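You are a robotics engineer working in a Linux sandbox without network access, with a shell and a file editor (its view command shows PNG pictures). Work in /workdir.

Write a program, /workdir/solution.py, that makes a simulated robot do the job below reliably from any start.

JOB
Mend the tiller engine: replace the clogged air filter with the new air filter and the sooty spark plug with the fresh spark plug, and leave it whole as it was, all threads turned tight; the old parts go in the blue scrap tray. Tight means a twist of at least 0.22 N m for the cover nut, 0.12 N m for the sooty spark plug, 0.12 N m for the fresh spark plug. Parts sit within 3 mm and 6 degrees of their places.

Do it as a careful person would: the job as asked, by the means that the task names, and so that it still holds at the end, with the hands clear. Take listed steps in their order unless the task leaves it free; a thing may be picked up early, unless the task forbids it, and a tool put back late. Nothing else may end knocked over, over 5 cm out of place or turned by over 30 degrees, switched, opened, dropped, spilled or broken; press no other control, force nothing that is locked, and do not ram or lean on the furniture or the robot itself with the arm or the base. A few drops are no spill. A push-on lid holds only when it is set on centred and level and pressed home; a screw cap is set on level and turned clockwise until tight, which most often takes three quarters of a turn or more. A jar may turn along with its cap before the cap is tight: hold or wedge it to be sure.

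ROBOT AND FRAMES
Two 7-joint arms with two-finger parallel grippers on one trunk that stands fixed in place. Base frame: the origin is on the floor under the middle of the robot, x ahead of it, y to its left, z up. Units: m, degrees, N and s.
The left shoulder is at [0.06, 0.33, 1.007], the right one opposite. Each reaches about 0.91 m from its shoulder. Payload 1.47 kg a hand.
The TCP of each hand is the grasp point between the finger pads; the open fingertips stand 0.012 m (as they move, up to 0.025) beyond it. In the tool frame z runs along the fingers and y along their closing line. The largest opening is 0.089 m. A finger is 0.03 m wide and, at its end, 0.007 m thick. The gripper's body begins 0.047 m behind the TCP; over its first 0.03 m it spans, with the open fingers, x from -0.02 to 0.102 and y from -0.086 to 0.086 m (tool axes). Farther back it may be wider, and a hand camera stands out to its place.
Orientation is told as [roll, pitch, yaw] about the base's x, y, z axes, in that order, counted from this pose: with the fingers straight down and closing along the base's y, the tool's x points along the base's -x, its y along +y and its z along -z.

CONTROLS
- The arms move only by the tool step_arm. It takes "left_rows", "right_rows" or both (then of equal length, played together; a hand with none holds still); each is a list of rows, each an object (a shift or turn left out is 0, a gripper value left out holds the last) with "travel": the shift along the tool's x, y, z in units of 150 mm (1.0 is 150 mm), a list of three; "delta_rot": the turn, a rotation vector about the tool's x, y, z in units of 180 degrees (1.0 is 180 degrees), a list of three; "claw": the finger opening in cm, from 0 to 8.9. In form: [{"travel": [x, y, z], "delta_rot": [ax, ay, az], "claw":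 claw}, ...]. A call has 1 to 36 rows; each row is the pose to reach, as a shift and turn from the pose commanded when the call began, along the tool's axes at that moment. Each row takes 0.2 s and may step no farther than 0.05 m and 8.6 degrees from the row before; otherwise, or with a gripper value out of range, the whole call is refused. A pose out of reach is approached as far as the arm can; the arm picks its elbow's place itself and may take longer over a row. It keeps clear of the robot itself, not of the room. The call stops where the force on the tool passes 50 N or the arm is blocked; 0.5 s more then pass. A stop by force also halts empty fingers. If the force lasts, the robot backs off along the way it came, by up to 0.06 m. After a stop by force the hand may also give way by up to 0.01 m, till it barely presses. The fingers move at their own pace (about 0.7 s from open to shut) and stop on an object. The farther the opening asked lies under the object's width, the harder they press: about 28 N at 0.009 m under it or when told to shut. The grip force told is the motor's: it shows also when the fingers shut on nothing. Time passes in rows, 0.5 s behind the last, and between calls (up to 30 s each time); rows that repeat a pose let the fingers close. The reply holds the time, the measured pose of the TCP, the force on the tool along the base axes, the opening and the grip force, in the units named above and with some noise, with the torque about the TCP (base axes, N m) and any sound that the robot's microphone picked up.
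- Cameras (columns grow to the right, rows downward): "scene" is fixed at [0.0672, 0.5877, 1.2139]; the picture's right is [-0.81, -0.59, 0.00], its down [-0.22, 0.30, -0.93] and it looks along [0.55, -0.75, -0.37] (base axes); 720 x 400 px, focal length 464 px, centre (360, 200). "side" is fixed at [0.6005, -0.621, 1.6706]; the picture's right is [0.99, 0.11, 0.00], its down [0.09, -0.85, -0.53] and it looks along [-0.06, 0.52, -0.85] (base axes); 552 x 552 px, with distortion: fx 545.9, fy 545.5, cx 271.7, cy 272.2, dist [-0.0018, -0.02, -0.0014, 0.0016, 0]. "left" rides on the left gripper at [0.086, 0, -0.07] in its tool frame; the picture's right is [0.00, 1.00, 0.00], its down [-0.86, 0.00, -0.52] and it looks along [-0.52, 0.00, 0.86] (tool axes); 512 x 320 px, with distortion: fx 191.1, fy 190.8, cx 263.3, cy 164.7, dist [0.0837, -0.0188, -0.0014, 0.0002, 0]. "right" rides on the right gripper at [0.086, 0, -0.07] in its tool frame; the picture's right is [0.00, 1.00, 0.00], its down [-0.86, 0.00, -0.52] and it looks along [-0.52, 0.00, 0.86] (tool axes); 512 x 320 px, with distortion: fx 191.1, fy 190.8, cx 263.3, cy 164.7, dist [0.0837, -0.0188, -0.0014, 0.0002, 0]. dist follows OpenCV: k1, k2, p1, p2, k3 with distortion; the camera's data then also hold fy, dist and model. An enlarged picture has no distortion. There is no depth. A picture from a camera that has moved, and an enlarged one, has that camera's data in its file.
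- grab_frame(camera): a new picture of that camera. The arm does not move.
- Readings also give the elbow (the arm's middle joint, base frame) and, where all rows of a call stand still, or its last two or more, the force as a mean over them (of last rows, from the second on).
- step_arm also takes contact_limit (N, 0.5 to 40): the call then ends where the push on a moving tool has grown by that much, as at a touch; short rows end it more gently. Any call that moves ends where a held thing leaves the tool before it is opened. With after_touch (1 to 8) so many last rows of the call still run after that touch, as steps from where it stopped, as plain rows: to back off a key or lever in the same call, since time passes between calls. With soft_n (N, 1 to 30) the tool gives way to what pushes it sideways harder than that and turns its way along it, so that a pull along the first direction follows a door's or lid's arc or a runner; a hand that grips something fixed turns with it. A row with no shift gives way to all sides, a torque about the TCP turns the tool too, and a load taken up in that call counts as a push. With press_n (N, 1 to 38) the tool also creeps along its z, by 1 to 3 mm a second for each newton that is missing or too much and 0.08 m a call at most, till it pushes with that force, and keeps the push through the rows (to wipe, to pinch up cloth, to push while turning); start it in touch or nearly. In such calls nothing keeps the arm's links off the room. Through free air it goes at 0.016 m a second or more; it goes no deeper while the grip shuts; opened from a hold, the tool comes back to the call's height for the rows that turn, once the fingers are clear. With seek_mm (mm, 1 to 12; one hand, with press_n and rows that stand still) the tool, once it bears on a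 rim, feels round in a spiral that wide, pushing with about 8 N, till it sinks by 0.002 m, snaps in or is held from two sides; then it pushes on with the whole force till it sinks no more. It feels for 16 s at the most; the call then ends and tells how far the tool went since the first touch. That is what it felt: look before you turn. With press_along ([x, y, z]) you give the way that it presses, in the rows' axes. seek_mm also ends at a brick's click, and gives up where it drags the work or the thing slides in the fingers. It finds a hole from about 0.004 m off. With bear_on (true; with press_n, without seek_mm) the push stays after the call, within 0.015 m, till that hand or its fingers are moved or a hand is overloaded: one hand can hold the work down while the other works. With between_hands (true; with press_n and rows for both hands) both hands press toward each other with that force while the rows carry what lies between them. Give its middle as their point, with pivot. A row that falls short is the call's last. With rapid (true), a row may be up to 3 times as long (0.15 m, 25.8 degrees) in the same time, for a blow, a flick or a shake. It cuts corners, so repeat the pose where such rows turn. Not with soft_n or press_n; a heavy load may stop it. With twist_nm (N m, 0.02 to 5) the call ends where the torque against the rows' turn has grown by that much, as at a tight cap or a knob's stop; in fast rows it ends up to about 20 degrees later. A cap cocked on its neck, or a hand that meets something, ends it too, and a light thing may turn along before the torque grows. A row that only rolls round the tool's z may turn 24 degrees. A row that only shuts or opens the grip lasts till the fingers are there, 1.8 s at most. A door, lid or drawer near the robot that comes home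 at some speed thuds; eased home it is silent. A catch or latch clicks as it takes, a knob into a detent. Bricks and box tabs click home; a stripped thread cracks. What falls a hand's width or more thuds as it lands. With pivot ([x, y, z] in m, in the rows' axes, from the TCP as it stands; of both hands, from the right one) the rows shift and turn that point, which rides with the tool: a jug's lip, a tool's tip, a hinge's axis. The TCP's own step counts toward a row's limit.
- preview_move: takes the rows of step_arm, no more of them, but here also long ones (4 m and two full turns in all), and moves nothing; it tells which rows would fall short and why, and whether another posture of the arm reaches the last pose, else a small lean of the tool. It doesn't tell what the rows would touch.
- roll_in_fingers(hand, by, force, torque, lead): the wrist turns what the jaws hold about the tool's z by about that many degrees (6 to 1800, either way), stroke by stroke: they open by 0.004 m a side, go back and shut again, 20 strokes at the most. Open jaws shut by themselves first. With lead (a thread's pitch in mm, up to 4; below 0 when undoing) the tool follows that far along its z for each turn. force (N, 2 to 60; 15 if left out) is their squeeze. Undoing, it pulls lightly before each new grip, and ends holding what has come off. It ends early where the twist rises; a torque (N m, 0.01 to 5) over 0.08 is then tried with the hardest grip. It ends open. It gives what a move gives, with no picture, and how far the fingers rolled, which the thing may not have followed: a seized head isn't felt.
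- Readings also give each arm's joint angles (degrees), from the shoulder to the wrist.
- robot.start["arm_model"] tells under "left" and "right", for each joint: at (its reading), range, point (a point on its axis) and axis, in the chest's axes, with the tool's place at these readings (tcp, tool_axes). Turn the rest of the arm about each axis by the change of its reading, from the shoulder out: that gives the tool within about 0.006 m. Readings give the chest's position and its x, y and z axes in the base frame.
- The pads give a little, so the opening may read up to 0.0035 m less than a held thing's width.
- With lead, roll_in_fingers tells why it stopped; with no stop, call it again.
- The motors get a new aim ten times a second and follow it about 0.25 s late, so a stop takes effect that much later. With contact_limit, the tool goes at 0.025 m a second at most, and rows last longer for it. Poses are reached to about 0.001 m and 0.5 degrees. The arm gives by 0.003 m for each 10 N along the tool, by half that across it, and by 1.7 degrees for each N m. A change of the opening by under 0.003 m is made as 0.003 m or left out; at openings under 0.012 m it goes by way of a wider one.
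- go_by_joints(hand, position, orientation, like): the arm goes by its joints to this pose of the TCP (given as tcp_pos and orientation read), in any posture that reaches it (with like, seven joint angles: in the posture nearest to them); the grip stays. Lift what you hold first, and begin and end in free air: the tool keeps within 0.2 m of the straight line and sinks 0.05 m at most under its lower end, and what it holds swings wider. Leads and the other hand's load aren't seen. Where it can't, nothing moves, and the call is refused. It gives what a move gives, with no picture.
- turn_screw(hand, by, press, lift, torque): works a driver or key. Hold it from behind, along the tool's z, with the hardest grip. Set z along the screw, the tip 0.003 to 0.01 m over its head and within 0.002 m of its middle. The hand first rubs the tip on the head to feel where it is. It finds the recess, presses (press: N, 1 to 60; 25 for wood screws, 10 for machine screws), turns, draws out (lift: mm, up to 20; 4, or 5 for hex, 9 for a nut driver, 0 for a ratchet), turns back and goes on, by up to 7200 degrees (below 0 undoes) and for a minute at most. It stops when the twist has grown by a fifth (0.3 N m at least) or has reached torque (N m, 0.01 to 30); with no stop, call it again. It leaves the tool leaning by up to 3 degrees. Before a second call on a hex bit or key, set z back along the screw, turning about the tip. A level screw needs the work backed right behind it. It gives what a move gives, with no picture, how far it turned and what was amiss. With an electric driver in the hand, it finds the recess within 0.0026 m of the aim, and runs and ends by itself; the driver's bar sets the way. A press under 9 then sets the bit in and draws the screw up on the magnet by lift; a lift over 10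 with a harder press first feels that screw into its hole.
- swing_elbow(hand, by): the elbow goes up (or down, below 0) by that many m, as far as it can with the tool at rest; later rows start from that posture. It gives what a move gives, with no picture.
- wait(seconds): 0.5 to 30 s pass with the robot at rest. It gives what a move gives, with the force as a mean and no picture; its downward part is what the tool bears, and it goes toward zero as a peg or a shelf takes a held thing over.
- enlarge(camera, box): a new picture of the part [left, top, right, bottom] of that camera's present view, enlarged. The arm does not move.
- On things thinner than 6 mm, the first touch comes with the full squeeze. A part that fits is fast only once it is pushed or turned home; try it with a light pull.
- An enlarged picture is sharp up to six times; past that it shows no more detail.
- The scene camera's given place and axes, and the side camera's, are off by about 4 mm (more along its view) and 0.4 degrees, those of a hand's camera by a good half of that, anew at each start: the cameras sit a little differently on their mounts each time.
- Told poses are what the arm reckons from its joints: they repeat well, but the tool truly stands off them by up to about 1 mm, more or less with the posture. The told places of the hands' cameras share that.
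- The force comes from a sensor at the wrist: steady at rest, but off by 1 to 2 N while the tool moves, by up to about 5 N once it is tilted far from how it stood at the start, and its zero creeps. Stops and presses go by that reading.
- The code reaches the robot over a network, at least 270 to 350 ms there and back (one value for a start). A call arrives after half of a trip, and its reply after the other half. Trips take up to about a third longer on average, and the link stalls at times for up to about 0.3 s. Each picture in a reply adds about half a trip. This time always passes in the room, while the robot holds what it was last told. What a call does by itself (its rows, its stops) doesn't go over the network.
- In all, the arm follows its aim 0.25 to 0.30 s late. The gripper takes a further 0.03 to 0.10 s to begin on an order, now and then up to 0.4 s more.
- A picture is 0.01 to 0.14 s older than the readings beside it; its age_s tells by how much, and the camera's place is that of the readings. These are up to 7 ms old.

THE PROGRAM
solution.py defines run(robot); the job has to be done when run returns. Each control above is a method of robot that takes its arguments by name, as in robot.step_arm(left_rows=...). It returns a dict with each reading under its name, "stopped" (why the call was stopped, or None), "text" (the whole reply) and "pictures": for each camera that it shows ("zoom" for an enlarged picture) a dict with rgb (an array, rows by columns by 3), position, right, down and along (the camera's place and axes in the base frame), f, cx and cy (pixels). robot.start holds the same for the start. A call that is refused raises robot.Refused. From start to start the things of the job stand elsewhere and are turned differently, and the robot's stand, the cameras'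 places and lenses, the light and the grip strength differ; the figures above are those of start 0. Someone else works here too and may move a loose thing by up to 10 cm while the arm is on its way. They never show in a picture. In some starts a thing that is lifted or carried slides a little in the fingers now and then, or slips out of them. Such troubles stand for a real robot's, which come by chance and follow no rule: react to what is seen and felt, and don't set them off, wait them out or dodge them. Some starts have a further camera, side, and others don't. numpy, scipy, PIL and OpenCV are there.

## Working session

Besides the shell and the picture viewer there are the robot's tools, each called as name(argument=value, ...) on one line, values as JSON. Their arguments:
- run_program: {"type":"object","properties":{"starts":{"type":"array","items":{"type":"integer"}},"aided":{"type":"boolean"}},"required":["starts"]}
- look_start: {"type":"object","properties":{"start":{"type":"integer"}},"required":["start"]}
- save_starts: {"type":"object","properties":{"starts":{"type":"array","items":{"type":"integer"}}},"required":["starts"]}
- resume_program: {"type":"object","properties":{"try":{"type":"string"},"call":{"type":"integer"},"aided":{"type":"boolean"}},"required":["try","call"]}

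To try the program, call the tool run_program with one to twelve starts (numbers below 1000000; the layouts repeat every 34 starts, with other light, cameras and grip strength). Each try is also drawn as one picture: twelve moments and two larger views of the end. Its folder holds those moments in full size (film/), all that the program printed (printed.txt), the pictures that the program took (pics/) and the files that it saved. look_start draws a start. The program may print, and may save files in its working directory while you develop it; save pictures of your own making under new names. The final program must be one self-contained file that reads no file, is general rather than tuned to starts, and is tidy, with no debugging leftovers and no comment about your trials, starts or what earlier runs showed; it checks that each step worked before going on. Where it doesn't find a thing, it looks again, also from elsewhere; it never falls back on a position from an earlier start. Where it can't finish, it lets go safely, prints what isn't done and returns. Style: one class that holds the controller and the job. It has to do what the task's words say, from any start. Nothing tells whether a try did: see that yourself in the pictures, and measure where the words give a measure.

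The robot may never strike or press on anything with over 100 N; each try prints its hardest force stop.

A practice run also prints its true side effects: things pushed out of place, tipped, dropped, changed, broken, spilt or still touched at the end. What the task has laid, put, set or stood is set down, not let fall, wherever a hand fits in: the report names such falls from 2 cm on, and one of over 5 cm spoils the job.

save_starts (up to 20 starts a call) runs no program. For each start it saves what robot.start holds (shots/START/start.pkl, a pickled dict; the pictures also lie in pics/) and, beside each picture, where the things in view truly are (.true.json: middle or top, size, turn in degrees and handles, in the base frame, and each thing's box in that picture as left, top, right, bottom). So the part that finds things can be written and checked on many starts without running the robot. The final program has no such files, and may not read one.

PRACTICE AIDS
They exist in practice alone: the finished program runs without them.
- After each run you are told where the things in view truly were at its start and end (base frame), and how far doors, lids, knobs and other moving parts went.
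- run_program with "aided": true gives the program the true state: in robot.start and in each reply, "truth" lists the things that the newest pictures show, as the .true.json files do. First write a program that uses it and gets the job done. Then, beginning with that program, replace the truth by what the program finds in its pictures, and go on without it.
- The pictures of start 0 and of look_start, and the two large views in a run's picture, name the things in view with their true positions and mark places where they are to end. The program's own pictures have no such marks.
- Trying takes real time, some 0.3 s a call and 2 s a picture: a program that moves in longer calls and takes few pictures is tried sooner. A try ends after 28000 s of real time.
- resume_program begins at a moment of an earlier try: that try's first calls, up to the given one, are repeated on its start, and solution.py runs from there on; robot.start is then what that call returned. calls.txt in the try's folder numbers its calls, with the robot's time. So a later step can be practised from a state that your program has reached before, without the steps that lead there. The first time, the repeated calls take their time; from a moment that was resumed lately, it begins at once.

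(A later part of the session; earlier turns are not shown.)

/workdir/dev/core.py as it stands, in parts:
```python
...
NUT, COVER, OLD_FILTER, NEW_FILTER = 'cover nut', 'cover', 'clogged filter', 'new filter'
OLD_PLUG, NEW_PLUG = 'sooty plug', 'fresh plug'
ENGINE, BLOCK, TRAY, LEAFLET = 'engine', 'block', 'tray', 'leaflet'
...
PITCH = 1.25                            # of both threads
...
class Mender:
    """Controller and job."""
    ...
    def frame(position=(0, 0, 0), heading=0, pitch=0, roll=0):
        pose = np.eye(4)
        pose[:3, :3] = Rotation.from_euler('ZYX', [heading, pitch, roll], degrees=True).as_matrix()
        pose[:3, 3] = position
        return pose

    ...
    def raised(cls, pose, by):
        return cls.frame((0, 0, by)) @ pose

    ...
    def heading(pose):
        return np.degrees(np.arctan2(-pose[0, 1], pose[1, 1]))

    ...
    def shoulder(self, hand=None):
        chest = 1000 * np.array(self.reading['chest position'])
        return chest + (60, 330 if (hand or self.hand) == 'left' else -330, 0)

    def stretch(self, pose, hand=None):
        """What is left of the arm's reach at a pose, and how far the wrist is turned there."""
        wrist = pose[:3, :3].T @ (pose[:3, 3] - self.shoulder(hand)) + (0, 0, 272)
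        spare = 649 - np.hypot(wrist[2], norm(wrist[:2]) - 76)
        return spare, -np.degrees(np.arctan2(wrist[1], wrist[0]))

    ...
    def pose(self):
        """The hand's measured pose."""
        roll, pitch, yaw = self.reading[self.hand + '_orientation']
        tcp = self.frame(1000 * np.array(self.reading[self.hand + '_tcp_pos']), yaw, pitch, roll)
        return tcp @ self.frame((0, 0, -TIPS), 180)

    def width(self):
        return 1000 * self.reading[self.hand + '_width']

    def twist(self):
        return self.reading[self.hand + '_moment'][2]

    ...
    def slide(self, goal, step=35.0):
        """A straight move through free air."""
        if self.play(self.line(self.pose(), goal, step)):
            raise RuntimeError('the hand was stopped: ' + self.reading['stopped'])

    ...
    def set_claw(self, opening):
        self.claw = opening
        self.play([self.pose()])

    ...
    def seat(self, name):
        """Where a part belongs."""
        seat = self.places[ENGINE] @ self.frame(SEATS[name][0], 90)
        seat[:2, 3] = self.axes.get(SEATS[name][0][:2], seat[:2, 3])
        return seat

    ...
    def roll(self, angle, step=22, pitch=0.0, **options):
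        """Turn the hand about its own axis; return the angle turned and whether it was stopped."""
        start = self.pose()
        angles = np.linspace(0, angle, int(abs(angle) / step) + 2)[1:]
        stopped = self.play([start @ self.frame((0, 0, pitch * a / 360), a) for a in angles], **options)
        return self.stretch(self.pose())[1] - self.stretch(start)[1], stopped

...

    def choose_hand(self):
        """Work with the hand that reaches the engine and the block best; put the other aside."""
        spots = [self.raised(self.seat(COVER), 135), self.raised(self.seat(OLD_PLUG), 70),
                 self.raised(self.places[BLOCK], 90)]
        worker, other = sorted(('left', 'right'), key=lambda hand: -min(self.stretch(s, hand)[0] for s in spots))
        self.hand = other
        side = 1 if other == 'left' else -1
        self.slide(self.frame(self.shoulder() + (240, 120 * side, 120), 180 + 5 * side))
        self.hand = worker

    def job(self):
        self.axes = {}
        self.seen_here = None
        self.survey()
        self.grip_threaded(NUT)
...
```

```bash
        super().__init__(robot); s.truth = {}; s.note(robot.start); s.shots = []
    def note(s, rep):
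        tr = rep.get('truth') or []
        for t in tr: s.truth[t['name']] = t
        return [t['name'] for t in tr]
    def log(s, *a):
        print(f"{s.reading['time_s']:.0f}", *[np.round(x, 2) if isinstance(x, (float, np.ndarray)) else x for x in a])
    def true_place(s, name):
        t = s.truth[TRUE[name]]
        if name == TRAY: return s.frame(np.array(t['top']) * 1000 - (0, 0, 4), t['yaw'] + 90)
        c = np.array(t['centre']) * 1000
        P = s.frame(c, t['yaw'], 0, t['tilt'])
        return s.backed(P, -HEIGHT[name] / 2)
    def zoom_at(s, point, radius, tag):
        pic = s.robot.grab_frame(camera=s.hand); s.note(pic); pic = pic['pictures'][s.hand]
        d = np.array(point) / 1000 - pic['position']; z = d @ pic['along']
        x, y = d @ pic['right'] / z, d @ pic['down'] / z; g = 1 + 0.0837 * (x * x + y * y) - 0.0188 * (x * x + y * y) ** 2
        u, v = pic['cx'] + pic['f'] * x * g, pic['cy'] + pic['f'] * y * g
        r = min(max(radius / 1000 / z * pic['f'], 27), 159)
        u = np.clip(u, 1.6 * r, 512 - 1.6 * r); v = np.clip(v, r, 320 - r)
        rep = s.robot.enlarge(camera=s.hand, box=[int(u - 1.6 * r), int(v - r), int(u + 1.6 * r), int(v + r)]); s.note(rep)
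        s.shots.append({'tag': tag, 'position': list(map(float, rep['pictures']['zoom']['position'])), 'f': float(rep['pictures']['zoom']['f']), 'pose': s.pose().tolist(), 'width': s.width(), 'hand': s.hand, 'held': s.held,
                        'in_hand': None if s.held is None else s.in_hand.tolist(), 'truth': dict(s.truth)})
        json.dump(s.shots, open('shots.json', 'w'))
    def locate(s, name):
        old = s.places[name]
        s.zoom_at(s.carried(old, s.cloud(name).mean(0)), 130 if name == TRAY else 50, name)
        if TRUE.get(name) in s.truth:
            s.places[name] = s.true_place(name)
            if s.apart(old, s.places[name])[0] > 2.5: s.log('moved', name, old[:3, 3], s.places[name][:3, 3], s.truth[TRUE[name]].get('tilt'))
        s.seen_here = name
    def check(s, tag):
        name = s.held; P = s.pose() @ s.in_hand
        s.zoom_at(s.carried(P, s.cloud(name).mean(0)), 45, 'held ' + name)
        if TRUE[name] in s.truth:
            t = s.truth[TRUE[name]]; c = s.carried(P, (0, 0, HEIGHT[name] / 2))
            s.log('held', tag, name, 'off', np.round(s.pose()[:3, :3].T @ (np.array(t['centre']) * 1000 - c), 1), 'tilt', t['tilt'], round(np.degrees(np.arccos(min(P[2, 2], 1)))), 'w', s.width(), 'g', s.reading[s.hand + '_grasp_force'])
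    def travel(s, goals):
        goal = super().travel(goals)
        if s.held: s.check('travel')
        return goal
    def survey(s):
        stud = np.array(s.truth['cover nut']['centre']) * 1000
        E = s.places[ENGINE] = s.frame((stud[0], stud[1], 740))
        s.places[BLOCK] = E @ s.frame((-50, -140, 0))
        s.places[LEAFLET] = E @ s.frame((170, 150, 0), 0, 30)
        s.choose_hand()
        mid = s.carried(E, (20, 40, 0)); b = s.bearing(mid)
        for y in (-80, 160):
            cam = s.carried(E, (-40, y, 420))
            P = s.frame(cam, s.bearing(cam), -30) @ s.frame((-86, 0, -95))
            s.places.update({n: s.seat(n) for n in (NUT, COVER, OLD_PLUG)})
            s.travel([P]); s.zoom_at(s.carried(E, (30, y, 0)), 250, 'overview')
        for n in (NEW_FILTER, NEW_PLUG, TRAY): s.places[n] = s.true_place(n)
        s.claw = 60
        for turn in (100, -20):
            c = s.seat(NUT)[:3, 3]
            s.travel([s.frame(c + (0, 0, HOVER), s.bearing(c) + turn)]); s.zoom_at(c - (0, 0, 10), 55, 'calib')
        s.log('hand', s.hand)
def run(robot):
    m = Aided(robot)
    try:
        m.job(); m.log('DONE')
    except Exception:
        m.log('FAILED', traceback.format_exc()[-500:], m.reading['stopped'])
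        if m.places.get(ENGINE) is not None:
            robot.wait(seconds=1); m.note(robot.grab_frame(camera=m.hand)); m.note(robot.grab_frame(camera='scene'))
E
cat dev/core.py dev/aided.py > solution.py
cat > dev/p1.py <<'E'
import sys,pickle,glob,json,time; sys.path.insert(0,'/workdir')
from solution import *
class R: pass
for st in range(34):
    r=R(); r.start=pickle.load(open(f'shots/{st}/start.pkl','rb'))
    m=Aided(r); m.axes={}
    for f in glob.glob(f'shots/{st}/pics/*.true.json'):
        for t in json.load(open(f))['things']: m.truth[t['name']]=t
    stud=np.array(m.truth['cover nut']['centre'])*1000
    E=m.places[ENGINE]=m.frame((stud[0],stud[1],740)); m.places[BLOCK]=E@m.frame((-50,-140,0))
    m.places.update({n:m.seat(n) for n in (NUT,COVER,OLD_PLUG)})
    for n in (NEW_FILTER,NEW_PLUG,TRAY): m.places[n]=m.true_place(n)
    spots=[m.raised(m.seat(COVER),135),m.raised(m.seat(OLD_PLUG),70),m.raised(m.places[BLOCK],90)]
    sp={h:[round(m.stretch(s,h)[0]) for s in spots] for h in ('left','right')}
    m.hand=max(sp,key=lambda h:min(sp[h]))
    t=time.time()
    def d(g):
        if g is None: return None
        P,o=g; e=Rotation.from_matrix(P[:3,:3]).as_euler('ZYX',degrees=True); return (round(m.stretch(P)[1]),round(e[1]),o)
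    gf=d(next(m.grasps(NEW_FILTER),None)); m.places.pop(NEW_FILTER); m.places.pop(OLD_PLUG)
    pl=m.places[NEW_PLUG]
    w=list(m.free_poses(m.waist_grasps(pl),[NEW_PLUG],3,175)); s_=list(m.free_poses(m.shifting_grasps(pl),[NEW_PLUG],2))
    print(st,m.hand,sp[m.hand],'filter',gf,'waist',len(w),d(w[0]) if w else None,'shift',len(s_),d(s_[0]) if s_ else None,round(time.time()-t,1))
E
python3 dev/p1.py
```

```text
0 right [112, 86, 224] filter (18, 0, 72) waist 9 (-124, 18, 24) shift 70 (-134, 0, 24) 0.6
1 right [81, 39, 213] filter (1, 0, 72) waist 9 (-79, 18, 24) shift 54 (-86, 0, 24) 0.5
2 right [99, 64, 221] filter (6, 0, 72) waist 0 None shift 7 (-1, 0, 24) 0.3
3 left [30, 97, 17] filter (-74, -36, 72) waist 0 None shift 10 (-55, -30, 24) 0.4
4 left [30, 97, 16] filter (-54, -24, 72) waist 0 None shift 0 None 0.1
5 right [32, 17, 125] filter (39, 0, 72) waist 9 (-97, 18, 24) shift 17 (-98, 15, 24) 0.6
6 right [99, 64, 221] filter (2, 0, 72) waist 0 None shift 12 (-82, 0, 74) 0.5
7 left [30, 97, 16] filter (-5, -12, 72) waist 0 None shift 0 None 0.3
8 left [30, 97, 16] filter (1, -24, 72) waist 9 (-173, 18, 24) shift 26 (6, 0, 24) 0.4
9 left [30, 97, 16] filter (-6, -24, 72) waist 9 (-142, 18, 24) shift 47 (-149, 0, 24) 0.6
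10 right [99, 64, 221] filter (50, 0, 72) waist 9 (-109, 18, 24) shift 54 (-122, 0, 24) 0.8
11 left [30, 97, 16] filter None waist 0 None shift 9 (-4, -15, 24) 0.1
12 right [81, 39, 213] filter (0, 0, 72) waist 0 None shift 28 (70, 0, 32) 0.8
13 left [30, 96, 16] filter (-2, 0, 72) waist 0 None shift 3 (-65, -15, 74) 0.5
14 left [30, 96, 16] filter (-10, -24, 72) waist 0 None shift 0 None 0.4
15 right [99, 64, 221] filter (6, 0, 72) waist 3 (103, 10, 24) shift 39 (108, 0, 24) 0.6
16 left [30, 97, 16] filter (3, -36, 72) waist 6 (-23, 18, 24) shift 37 (-25, 0, 24) 0.5
17 right [81, 39, 213] filter (10, 0, 72) waist 9 (160, 18, 24) shift 28 (-16, 0, 24) 0.5
18 left [30, 97, 16] filter (-2, 0, 72) waist 0 None shift 0 None 0.0
19 right [98, 64, 221] filter (39, 0, 72) waist 0 None shift 27 (43, -15, 24) 0.7
20 right [113, 86, 224] filter (-2, 0, 72) waist 9 (72, 18, 24) shift 61 (78, 0, 24) 0.6
21 right [99, 64, 221] filter (8, 0, 72) waist 9 (-114, 18, 24) shift 28 (-124, 0, 24) 0.8
22 right [99, 64, 221] filter (10, 0, 72) waist 0 None shift 19 (-126, 0, 24) 0.8
23 right [81, 38, 213] filter (12, 0, 72) waist 4 (115, 18, 24) shift 44 (124, 0, 24) 0.8
24 left [30, 96, 16] filter None waist 0 None shift 5 (29, -40, 24) 0.2
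25 right [112, 86, 224] filter (1, 0, 72) waist 0 None shift 1 (13, -30, 74) 0.8
26 right [81, 39, 213] filter (4, 0, 72) waist 0 None shift 11 (-119, 0, 74) 0.7
27 left [30, 96, 16] filter (4, -24, 72) waist 0 None shift 6 (68, -30, 32) 0.4
28 left [30, 97, 16] filter (-10, 0, 72) waist 0 None shift 2 (-5, -40, 32) 0.1
29 left [30, 96, 16] filter (-7, -12, 72) waist 0 None shift 0 None 0.4
30 left [109, 143, 141] filter (-1, 0, 72) waist 0 None shift 1 (-36, 15, 32) 0.6
31 right [130, 133, 205] filter (12, 0, 72) waist 9 (52, 18, 24) shift 56 (58, 0, 24) 0.7
32 left [30, 97, 16] filter (-9, -12, 72) waist 9 (-79, 18, 24) shift 30 (-86, 0, 24) 0.8
33 right [99, 64, 221] filter (8, 0, 72) waist 0 None shift 12 (149, 15, 32) 0.7
```

```bash
cd /workdir; python3 - <<'E'
import re
s=open('dev/core.py').read()
a=s.index('    def choose_hand'); b=s.index('    def job')
s=s[:a]+'''    def choose_hand(self):
        """Of the hands that reach the engine, work with the one nearer the block; put the other aside."""
        spots = [self.raised(self.seat(COVER), 135), self.raised(self.seat(OLD_PLUG), 65)]

        def merit(hand):
            return (min(5, *(self.stretch(spot, hand)[0] for spot in spots)),
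                    self.stretch(self.places[BLOCK], hand)[0])

        self.hand, worker = sorted(('left', 'right'), key=merit)
        side = 1 if self.hand == 'left' else -1
        self.slide(self.frame(self.shoulder() + (240, 120 * side, 120), 180 + 5 * side))
        self.hand = worker

'''+s[b:]
open('dev/core.py','w').write(s)
s=open('dev/p1.py').read()
s=s.replace("m.hand=max(sp,key=lambda h:min(sp[h]))","m.hand='left' if st==30 else 'right'")
open('dev/p1.py','w').write(s)
E
cat dev/core.py dev/aided.py > solution.py; python3 dev/p1.py
```

```text
0 right [112, 86, 224] filter (18, 0, 72) waist 9 (-124, 18, 24) shift 70 (-134, 0, 24) 0.6
1 right [81, 39, 213] filter (1, 0, 72) waist 9 (-79, 18, 24) shift 54 (-86, 0, 24) 0.5
2 right [99, 64, 221] filter (6, 0, 72) waist 0 None shift 7 (-1, 0, 24) 0.3
3 right [61, 11, 200] filter (11, -12, 72) waist 6 (73, 18, 24) shift 54 (82, 0, 24) 0.6
4 right [61, 11, 200] filter (9, -12, 72) waist 9 (91, 18, 24) shift 48 (98, 0, 24) 0.6
5 right [32, 17, 125] filter (39, 0, 72) waist 9 (-97, 18, 24) shift 17 (-98, 15, 24) 0.6
6 right [99, 64, 221] filter (2, 0, 72) waist 0 None shift 12 (-82, 0, 74) 0.5
7 right [61, 11, 200] filter (-1, 0, 72) waist 0 None shift 3 (6, 0, 32) 0.4
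8 right [60, 11, 200] filter (12, -12, 72) waist 9 (104, 18, 24) shift 64 (116, 0, 24) 0.7
9 right [61, 11, 200] filter (0, 0, 72) waist 9 (123, 18, 24) shift 66 (134, 0, 24) 0.8
10 right [99, 64, 221] filter (50, 0, 72) waist 9 (-109, 18, 24) shift 54 (-122, 0, 24) 0.8
11 right [60, 10, 200] filter (3, -12, 72) waist 9 (113, 18, 24) shift 59 (122, 0, 24) 0.7
12 right [81, 39, 213] filter (0, 0, 72) waist 0 None shift 28 (70, 0, 32) 0.8
13 right [60, 11, 200] filter (12, 0, 72) waist 0 None shift 11 (57, 0, 74) 0.7
14 right [60, 11, 200] filter (0, 0, 72) waist 0 None shift 7 (107, -15, 32) 0.7
15 right [99, 64, 221] filter (6, 0, 72) waist 3 (103, 10, 24) shift 39 (108, 0, 24) 0.6
16 right [61, 11, 200] filter (10, 0, 72) waist 9 (-90, 18, 24) shift 59 (-101, 0, 24) 0.7
17 right [81, 39, 213] filter (10, 0, 72) waist 9 (160, 18, 24) shift 28 (-16, 0, 24) 0.4
18 right [61, 11, 200] filter (28, 0, 72) waist 9 (-157, 18, 24) shift 37 (19, 0, 24) 0.3
19 right [98, 64, 221] filter (39, 0, 72) waist 0 None shift 27 (43, -15, 24) 0.6
20 right [113, 86, 224] filter (-2, 0, 72) waist 9 (72, 18, 24) shift 61 (78, 0, 24) 0.6
21 right [99, 64, 221] filter (8, 0, 72) waist 9 (-114, 18, 24) shift 28 (-124, 0, 24) 0.8
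22 right [99, 64, 221] filter (10, 0, 72) waist 0 None shift 19 (-126, 0, 24) 0.8
23 right [81, 38, 213] filter (12, 0, 72) waist 4 (115, 18, 24) shift 44 (124, 0, 24) 0.7
24 right [60, 11, 200] filter (-2, -12, 72) waist 3 (-31, 10, 24) shift 42 (-33, 0, 24) 0.5
25 right [112, 86, 224] filter (1, 0, 72) waist 0 None shift 1 (13, -30, 74) 0.7
26 right [81, 39, 213] filter (4, 0, 72) waist 0 None shift 11 (-119, 0, 74) 0.6
27 right [61, 11, 200] filter (-2, -12, 72) waist 0 None shift 4 (-17, -30, 32) 0.5
28 right [61, 11, 200] filter (8, 0, 72) waist 3 (-48, 10, 24) shift 48 (-51, 0, 24) 0.5
29 right [61, 11, 200] filter (7, 0, 72) waist 0 None shift 2 (-109, 30, 74) 0.7
30 left [109, 143, 141] filter (-1, 0, 72) waist 0 None shift 1 (-36, 15, 32) 0.6
31 right [130, 133, 205] filter (12, 0, 72) waist 9 (52, 18, 24) shift 56 (58, 0, 24) 0.6
32 right [60, 10, 200] filter (-2, 0, 72) waist 9 (-155, 18, 24) shift 24 (24, -15, 24) 0.7
33 right [99, 64, 221] filter (8, 0, 72) waist 0 None shift 12 (149, 15, 32) 0.7
```

run_program(starts=[0], aided=true)

```text
start 0: the program did not end by itself; ended at 19547 s after 15162 calls; force stops 0; side effects: none; picture: runs/015_start0/film.png
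truly, at the start (base frame, m): new air filter middle [0.463, -0.122, 0.764], turned -27.0 degrees; air cleaner cover middle [0.6, -0.182, 0.865], turned -90.0 degrees; fresh spark plug middle [0.559, -0.414, 0.749], turned -54.0 degrees; cover nut middle [0.6, -0.182, 0.909], turned -90.0 degrees; sooty spark plug middle [0.6, -0.062, 0.895], turned -90.0 degrees; blue scrap tray top [0.61, 0.17, 0.744], turned -90.0 degrees
truly, at the end (base frame, m): new air filter middle [0.599, -0.182, 0.856], turned -39.0 degrees; air cleaner cover middle [0.601, -0.182, 0.865], turned -90.0 degrees; fresh spark plug middle [0.559, -0.414, 0.749], turned -54.0 degrees; cover nut middle [0.6, -0.182, 0.909], turned 147.0 degrees; clogged air filter middle [0.592, 0.142, 0.768], turned -63.0 degrees; sooty spark plug middle [0.6, -0.062, 0.895], turned -90.0 degrees; blue scrap tray top [0.61, 0.17, 0.744], turned -90.0 degrees; scrap tray middle [0.61, 0.17, 0.755], turned -90.0 degrees; leaflet middle [0.938, 0.078, 0.873], turned -71.0 degrees
4 0.24 17.2
19219 tighten -0.09 True 0.2 0.31 17.2
19224 tighten -0.19 True 0.36 0.29 17.2
19229 tighten 0.1 True 0.35 0.24 17.2
19234 tighten -0.3 True 0.26 0.31 17.2
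19239 tighten 0.11 True 0.36 0.15 17.2
19245 tighten -0.19 True 0.17 0.24 17.2
19250 tighten -0.2 True 0.22 0.26 17.2
19255 tighten 0.11 True 0.39 0.18 17.2
19260 tighten -0.1 True 0.39 0.28 17.2
19265 tighten 0.01 True 0.2 0.22 17.2
19270 tighten 0.09 True 0.23 0.16 17.2
19275 tighten 0.0 True 0.25 0.19 17.2
19280 tighten -0.1 True 0.22 0.23 17.2
19285 tighten -0.3 True 0.33 0.34 17.2
19290 tighten -0.1 True 0.34 0.27 17.2
19296 tighten -0.1 True 0.24 0.29 17.2
19301 tighten 0.1 True 0.22 0.16 17.2
19306 tighten 0.1 True 0.16 0.14 16.8
19311 tighten -0.2 True 0.24 0.16 17.2
19316 tighten -0.3 True 0.29 0.25 17.2
19321 tighten -0.3 True 0.24 0.34 17.2
19326 tighten 0.0 True 0.4 0.25 17.2
19331 tighten -0.51 True 0.38 0.37 17.2
19336 tighten 0.11 True 0.4 0.22 17.2
19342 tighten 0.02 True 0.36 0.18 17.2
19347 tighten -0.29 True 0.18 0.26 17.2
19352 tighten -0.29 True 0.32 0.33 17.2
19357 tighten 0.01 True 0.45 0.31 17.2
19363 tighten -0.1 True 0.25 0.3 17.2
19368 tighten 0.21 True 0.25 0.14 17.2
19373 tighten -0.19 True 0.18 0.26 17.2
19378 tighten -0.09 True 0.33 0.21 17.2
19384 tighten 0.01 True 0.33 0.21 17.2
19388 tighten 0.01 True 0.24 0.19 17.2
19394 tighten -0.2 True 0.22 0.32 17.2
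19399 tighten 0.21 True 0.21 0.14 17.2
19404 tighten 0.11 True 0.32 0.14 16.8
19409 tighten -0.11 True 0.2 0.25 17.2
19414 tighten 0.0 True 0.19 0.13 16.8
19420 tighten -0.1 True 0.19 0.17 17.2
19425 tighten -0.3 True 0.21 0.33 17.2
19430 tighten -0.2 True 0.38 0.32 17.2
19435 tighten 0.0 True 0.35 0.24 17.2
19440 tighten -0.1 True 0.23 0.24 17.2
19445 tighten -0.1 True 0.34 0.32 17.2
19450 tighten -0.0 True 0.24 0.2 17.2
19455 tighten 0.0 True 0.19 0.19 17.2
19460 tighten -0.1 True 0.18 0.27 17.2
19466 tighten 0.0 True 0.15 0.13 16.8
19471 tighten 0.02 True 0.15 0.23 16.8
19476 tighten -0.2 True 0.2 0.28 17.2
19482 tighten -0.19 True 0.21 0.28 17.2
19488 tighten -0.09 True 0.38 0.27 17.2
19493 tighten -0.19 True 0.24 0.3 17.2
19498 tighten 0.0 True 0.41 0.26 17.2
19503 tighten -0.1 True 0.3 0.23 17.2
19508 tighten -0.1 True 0.24 0.24 17.2
19513 tighten -0.1 True 0.24 0.24 17.2
19518 tighten -0.2 True 0.34 0.31 17.2
19523 tighten 0.0 True 0.42 0.23 17.2
19529 tighten -0.31 True 0.24 0.36 17.2
19534 tighten -0.2 True 0.26 0.35 17.2
19539 tighten 0.2 True 0.34 0.21 17.2
19544 tighten -0.09 True 0.22 0.18 17.2
```

```bash
cd /workdir; head -60 runs/015_start0/printed.txt | cut -c1-200; wc -l runs/015_start0/printed.txt runs/015_start0/calls.txt; ls -la --time-style=full-iso runs/015_start0 runs/015_start0/pics | head -30; ls /tmp/bash_jobs.* | tail -3; df -h /workdir | tail -1
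```

```text
23 hand right
36 knob 159.0
170 free cover nut 1876.16 {(0, 0): array([ 600.02808015, -182.26446786])}
178 held travel cover nut off [-0.9  0.1  0.3] tilt 0 0 w 18.2 g 28.3
203 held travel cover off [-0.9 -0.3 -1.5] tilt 0 0 w 42.2 g 27.4
232 held travel clogged filter off [-0.8  0.1 -0.3] tilt 0 0 w 54.8 g 28.0
236 held travel clogged filter off [-0.7 -0.5  0.7] tilt 0 0 w 54.8 g 27.5
258 held travel new filter off [-1.1  0.2  0.6] tilt 0 0 w 55.4 g 27.8
267 slip_on new filter -0.2
287 held travel cover off [-0.1 -0.6  1.1] tilt 0 0 w 43.9 g 27.7
295 slip_on cover -0.5
316 held travel cover nut off [ 0.3 -0.6 -0.1] tilt 0 0 w 18.2 g 27.8
320 start cover nut 0 6.7
450 tighten -17.6 True 0.02 -0.07 16.8
455 tighten -1.91 True 0.0 -0.18 16.8
460 tighten -1.9 True -0.03 -0.13 16.8
465 tighten -2.2 True 0.0 -0.14 16.8
470 tighten -1.5 True 0.01 -0.16 16.8
476 tighten -1.1 True -0.01 -0.16 16.8
482 tighten -1.7 True 0.0 -0.12 16.5
487 tighten -1.9 True -0.03 -0.12 16.5
492 tighten -1.3 True 0.07 -0.15 16.8
497 tighten -0.9 True -0.05 -0.04 16.8
502 tighten -0.8 True 0.0 -0.15 16.8
508 tighten -1.0 True 0.0 -0.13 16.5
513 tighten -0.9 True 0.03 0.0 16.8
518 tighten -0.6 True -0.05 -0.14 16.8
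523 tighten -1.31 True 0.02 -0.09 16.5
528 tighten -1.3 True 0.03 0.01 16.8
533 tighten -1.0 True 0.12 -0.01 16.8
538 tighten -1.11 True 0.07 -0.11 16.5
543 tighten -0.99 True -0.01 0.07 16.8
548 tighten -0.99 True 0.15 -0.14 16.8
554 tighten -1.3 True 0.09 -0.05 16.8
559 tighten -0.5 True 0.1 0.12 16.8
564 tighten -0.5 True 0.0 -0.01 16.8
570 tighten -0.81 True 0.13 0.09 16.8
575 tighten -0.51 True 0.02 -0.02 16.8
580 tighten -0.7 True 0.06 0.08 16.8
586 tighten -0.82 True 0.05 -0.05 16.8
591 tighten -1.1 True 0.16 0.13 16.8
596 tighten 0.0 True 0.04 0.04 16.8
601 tighten -0.4 True -0.01 0.1 16.8
606 tighten -0.6 True 0.12 0.08 16.8
611 tighten -1.21 True -0.01 -0.01 16.8
616 tighten -0.8 True 0.05 0.13 16.8
622 tighten -0.72 True 0.25 0.0 16.8
628 tighten -1.02 True 0.08 0.18 17.2
633 tighten -0.71 True 0.15 0.0 16.8
639 tighten -0.7 True 0.18 0.09 16.8
644 tighten -0.4 True 0.02 0.12 16.8
648 tighten -0.21 True 0.08 0.14 16.8
654 tighten -0.5 True 0.11 0.09 16.8
659 tighten -0.92 True 0.29 0.13 16.8
664 tighten -0.5 True 0.09 0.08 16.8
669 tighten -0.5 True 0.17 0.2 17.2
674 tighten -0.9 True 0.21 0.08 16.8
680 tighten -0.4 True 0.05 0.13 16.8
689 tighten -0.93 True 0.1 0.1 16.8
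694 tighten -0.92 True 0.03 0.13 16.8
  3701 runs/015_start0/printed.txt
 15162 runs/015_start0/calls.txt
 18863 total
runs/015_start0:
total 2060
drwxr-xr-x  4 agent agent    4096 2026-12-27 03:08:09.730920851 +0000 .
drwxr-xr-x 15 agent agent    4096 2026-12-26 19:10:19.653550242 +0000 ..
-rw-r--r--  1 agent agent  359556 1970-01-01 00:00:00.000000000 +0000 calls.txt
drwxr-xr-x  2 agent agent    4096 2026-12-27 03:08:09.026920818 +0000 film
-rw-r--r--  1 agent agent 1503625 1970-01-01 00:00:00.000000000 +0000 film.png
drwxr-xr-x  2 agent agent    4096 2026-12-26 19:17:42.795912179 +0000 pics
-rw-r--r--  1 agent agent  142207 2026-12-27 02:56:56.699010693 +0000 printed.txt
-rw-r--r--  1 agent agent   34984 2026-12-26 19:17:42.809438569 +0000 shots.json
-rw-r--r--  1 agent agent   39640 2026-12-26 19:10:19.660883967 +0000 solution.py

runs/015_start0/pics:
total 9836
drwxr-xr-x 2 agent agent   4096 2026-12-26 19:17:42.795912179 +0000 .
drwxr-xr-x 4 agent agent   4096 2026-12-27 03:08:09.730920851 +0000 ..
-rw-r--r-- 1 agent agent    273 1970-01-01 00:00:00.000000000 +0000 000_left.json
-rw-r--r-- 1 agent agent 205077 1970-01-01 00:00:00.000000000 +0000 000_left.png
-rw-r--r-- 1 agent agent    276 1970-01-01 00:00:00.000000000 +0000 000_right.json
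-rw-r--r-- 1 agent agent 244306 1970-01-01 00:00:00.000000000 +0000 000_right.png
-rw-r--r-- 1 agent agent    198 1970-01-01 00:00:00.000000000 +0000 000_scene.json
-rw-r--r-- 1 agent agent 493758 1970-01-01 00:00:00.000000000 +0000 000_scene.png
-rw-r--r-- 1 agent agent    274 1970-01-01 00:00:00.000000000 +0000 000_side.json
-rw-r--r-- 1 agent agent 421857 1970-01-01 00:00:00.000000000 +0000 000_side.png
-rw-r--r-- 1 agent agent    280 1970-01-01 00:00:00.000000000 +0000 005_right.json
-rw-r--r-- 1 agent agent 236920 1970-01-01 00:00:00.000000000 +0000 005_right.png
-rw-r--r-- 1 agent agent    201 1970-01-01 00:00:00.000000000 +0000 006_zoom.json
-rw-r--r-- 1 agent agent 234710 1970-01-01 00:00:00.000000000 +0000 006_zoom.png
-rw-r--r-- 1 agent agent    282 1970-01-01 00:00:00.000000000 +0000 009_right.json
-rw-r--r-- 1 agent agent 242221 1970-01-01 00:00:00.000000000 +0000 009_right.png
36c0d3142181
/dev/vda        252G  1.7G   80G   3% /
```

```bash
cd /workdir; awk 'NR>=255 && NR<=335' runs/015_start0/calls.txt | tr '\n' ';' | cut -c1-2500; echo; grep -n "while " dev/core.py
```

```text
255 425.8 s step_arm;256 426.8 s step_arm;257 428.0 s step_arm;258 429.0 s step_arm;259 430.1 s step_arm;260 431.6 s step_arm;261 435.6 s step_arm;262 437.1 s step_arm;263 439.7 s step_arm;264 440.7 s step_arm;265 441.8 s step_arm;266 442.8 s step_arm;267 443.9 s step_arm;268 445.3 s step_arm;269 449.8 s step_arm;270 451.2 s step_arm;271 452.2 s step_arm;272 453.7 s step_arm;273 455.0 s step_arm;274 456.2 s step_arm;275 457.3 s step_arm;276 458.7 s step_arm;277 460.1 s step_arm;278 461.3 s step_arm;279 462.4 s step_arm;280 463.8 s step_arm;281 465.1 s step_arm;282 466.6 s step_arm;283 467.6 s step_arm;284 469.1 s step_arm;285 470.4 s step_arm;286 471.6 s step_arm;287 472.7 s step_arm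;288 473.7 s step_arm;289 475.1 s step_arm;290 476.4 s step_arm;291 477.9 s step_arm;292 478.9 s step_arm;293 480.4 s step_arm;294 481.7 s step_arm;295 483.1 s step_arm;296 484.2 s step_arm;297 485.6 s step_arm;298 486.9 s step_arm;299 488.4 s step_arm;300 489.4 s step_arm;301 490.9 s step_arm;302 492.2 s step_arm;303 493.6 s step_arm;304 494.7 s step_arm;305 496.1 s step_arm;306 497.4 s step_arm;307 498.6 s step_arm;308 499.7 s step_arm;309 501.1 s step_arm;310 502.5 s step_arm;311 503.8 s step_arm;312 504.9 s step_arm;313 506.3 s step_arm;314 507.5 s step_arm;315 509.0 s step_arm;316 510.0 s step_arm;317 511.5 s step_arm;318 512.7 s step_arm;319 514.2 s step_arm;320 515.2 s step_arm;321 516.7 s step_arm;322 517.9 s step_arm;323 519.2 s step_arm;324 520.2 s step_arm;325 521.6 s step_arm;326 522.9 s step_arm;327 524.2 s step_arm;328 525.2 s step_arm;329 526.7 s step_arm;330 528.0 s step_arm;331 529.4 s step_arm;332 530.5 s step_arm;333 531.9 s step_arm;334 533.2 s step_arm;335 534.4 s step_arm;

292:            while height and self.stretch(pose)[0] < 4 and norm((pose[:3, 3] - self.shoulder())[:2]) > 300:
552:        while turned < 9 * 360:
598:        while turned < 9 * 360:
```

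```bash
cd /workdir; cat > dev/e13.py <<'E'

def run(robot):
    m = Mender(robot); m.claw = 0
    def show(tag):
        r = m.reading
        print(tag, r['time_s'], round(m.heading(m.pose()), 1), 'z', round(m.pose()[2, 3], 1), 'M', r['right_moment'][2], 'F', r['right_wrist_force'], 'w', m.width(), (r['stopped'] or '')[:150])
    show('start')
    m.roll(-85, 2.5, PITCH, twist_nm=0.38); show('twist'); print([l for l in m.reading['text'].split('\n') if not l.startswith(('left', 'right', 'chest', 'time'))])
    for k in range(14):
        m.roll(-2, 3, PITCH); show('step')
        if m.twist() < -0.6: break
    m.reading = robot.wait(seconds=2); show('wait')
    m.set_claw(46); show('open')
E
cat dev/core.py dev/e13.py > solution.py
```

```text
(no output)
```

resume_program(try="runs/015_start0", call=268, aided=true)

```text
start 0: the program ran to its end; ended at 469 s after 17 calls; force stops 0; side effects: none; picture: runs/016_start0/film.png
truly, at the start (base frame, m): new air filter middle [0.463, -0.122, 0.764], turned -27.0 degrees; air cleaner cover middle [0.6, -0.182, 0.865], turned -90.0 degrees; fresh spark plug middle [0.559, -0.414, 0.749], turned -54.0 degrees; cover nut middle [0.6, -0.182, 0.909], turned -90.0 degrees; sooty spark plug middle [0.6, -0.062, 0.895], turned -90.0 degrees; blue scrap tray top [0.61, 0.17, 0.744], turned -90.0 degrees
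truly, at the end (base frame, m): new air filter middle [0.599, -0.182, 0.856], turned -39.0 degrees; air cleaner cover middle [0.601, -0.182, 0.865], turned -90.0 degrees; fresh spark plug middle [0.559, -0.414, 0.749], turned -54.0 degrees; cover nut middle [0.6, -0.182, 0.909], turned -134.0 degrees; clogged air filter middle [0.592, 0.142, 0.768], turned -63.0 degrees; sooty spark plug middle [0.6, -0.062, 0.895], turned -90.0 degrees; blue scrap tray top [0.61, 0.17, 0.744], turned -90.0 degrees; scrap tray middle [0.61, 0.17, 0.755], turned -90.0 degrees; leaflet middle [0.938, 0.078, 0.873], turned -71.0 degrees
start 445.3 65.8 z 899.7 M 0.02 F [-1.9, -0.2, 0.7] w 16.8 
twist 449.8 48.3 z 899.7 M -0.04 F [-0.7, -0.1, 0.3] w 16.8 stopped in row 8 (right hand): the torque grew by the amount asked; the commanded pose is now the measured one
['stopped in row 8 (right hand): the torque grew by the amount asked; the commanded pose is now the measured one']
step 450.8 47.3 z 899.7 M 0.41 F [-0.3, 0.2, -0.5] w 16.8 
step 452.0 45.2 z 899.7 M 0.36 F [0.4, -0.5, 0.1] w 16.8 
step 453.0 43.5 z 899.7 M 0.44 F [-0.5, -0.4, 0.4] w 16.8 
step 454.1 41.5 z 899.7 M 0.35 F [-1.2, -1.2, 1.3] w 17.2 
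step 455.1 39.6 z 899.7 M 0.36 F [-1.4, -1.0, 0.8] w 17.2 
step 456.2 37.6 z 899.7 M 0.46 F [-1.4, -1.5, 1.4] w 17.2 
step 457.2 35.7 z 899.7 M 0.63 F [0.8, 0.8, 0.3] w 17.2 
step 458.2 33.8 z 899.7 M 0.64 F [-0.1, -0.7, 0.5] w 17.2 
step 459.3 31.8 z 899.7 M 0.66 F [0.0, -0.1, 0.1] w 17.2 
step 460.3 29.7 z 899.7 M 0.69 F [-0.3, -0.4, 0.9] w 17.5 
step 461.4 28.0 z 899.7 M 0.82 F [1.7, 1.2, 0.4] w 17.5 
step 462.4 26.1 z 899.7 M 0.73 F [-1.1, -1.5, 0.5] w 17.5 
step 463.5 24.2 z 899.7 M 0.93 F [-0.3, -0.1, 0.9] w 17.5 
step 464.6 22.3 z 899.7 M 0.75 F [-2.5, -2.0, 2.2] w 18.2 
wait 467.4 21.8 z 899.7 M 0.75 F [1.2, 0.7, 0.4] w 17.5 
open 468.8 20.8 z 899.6 M 0.01 F [-0.2, -0.1, 0.2] w 46.5
```

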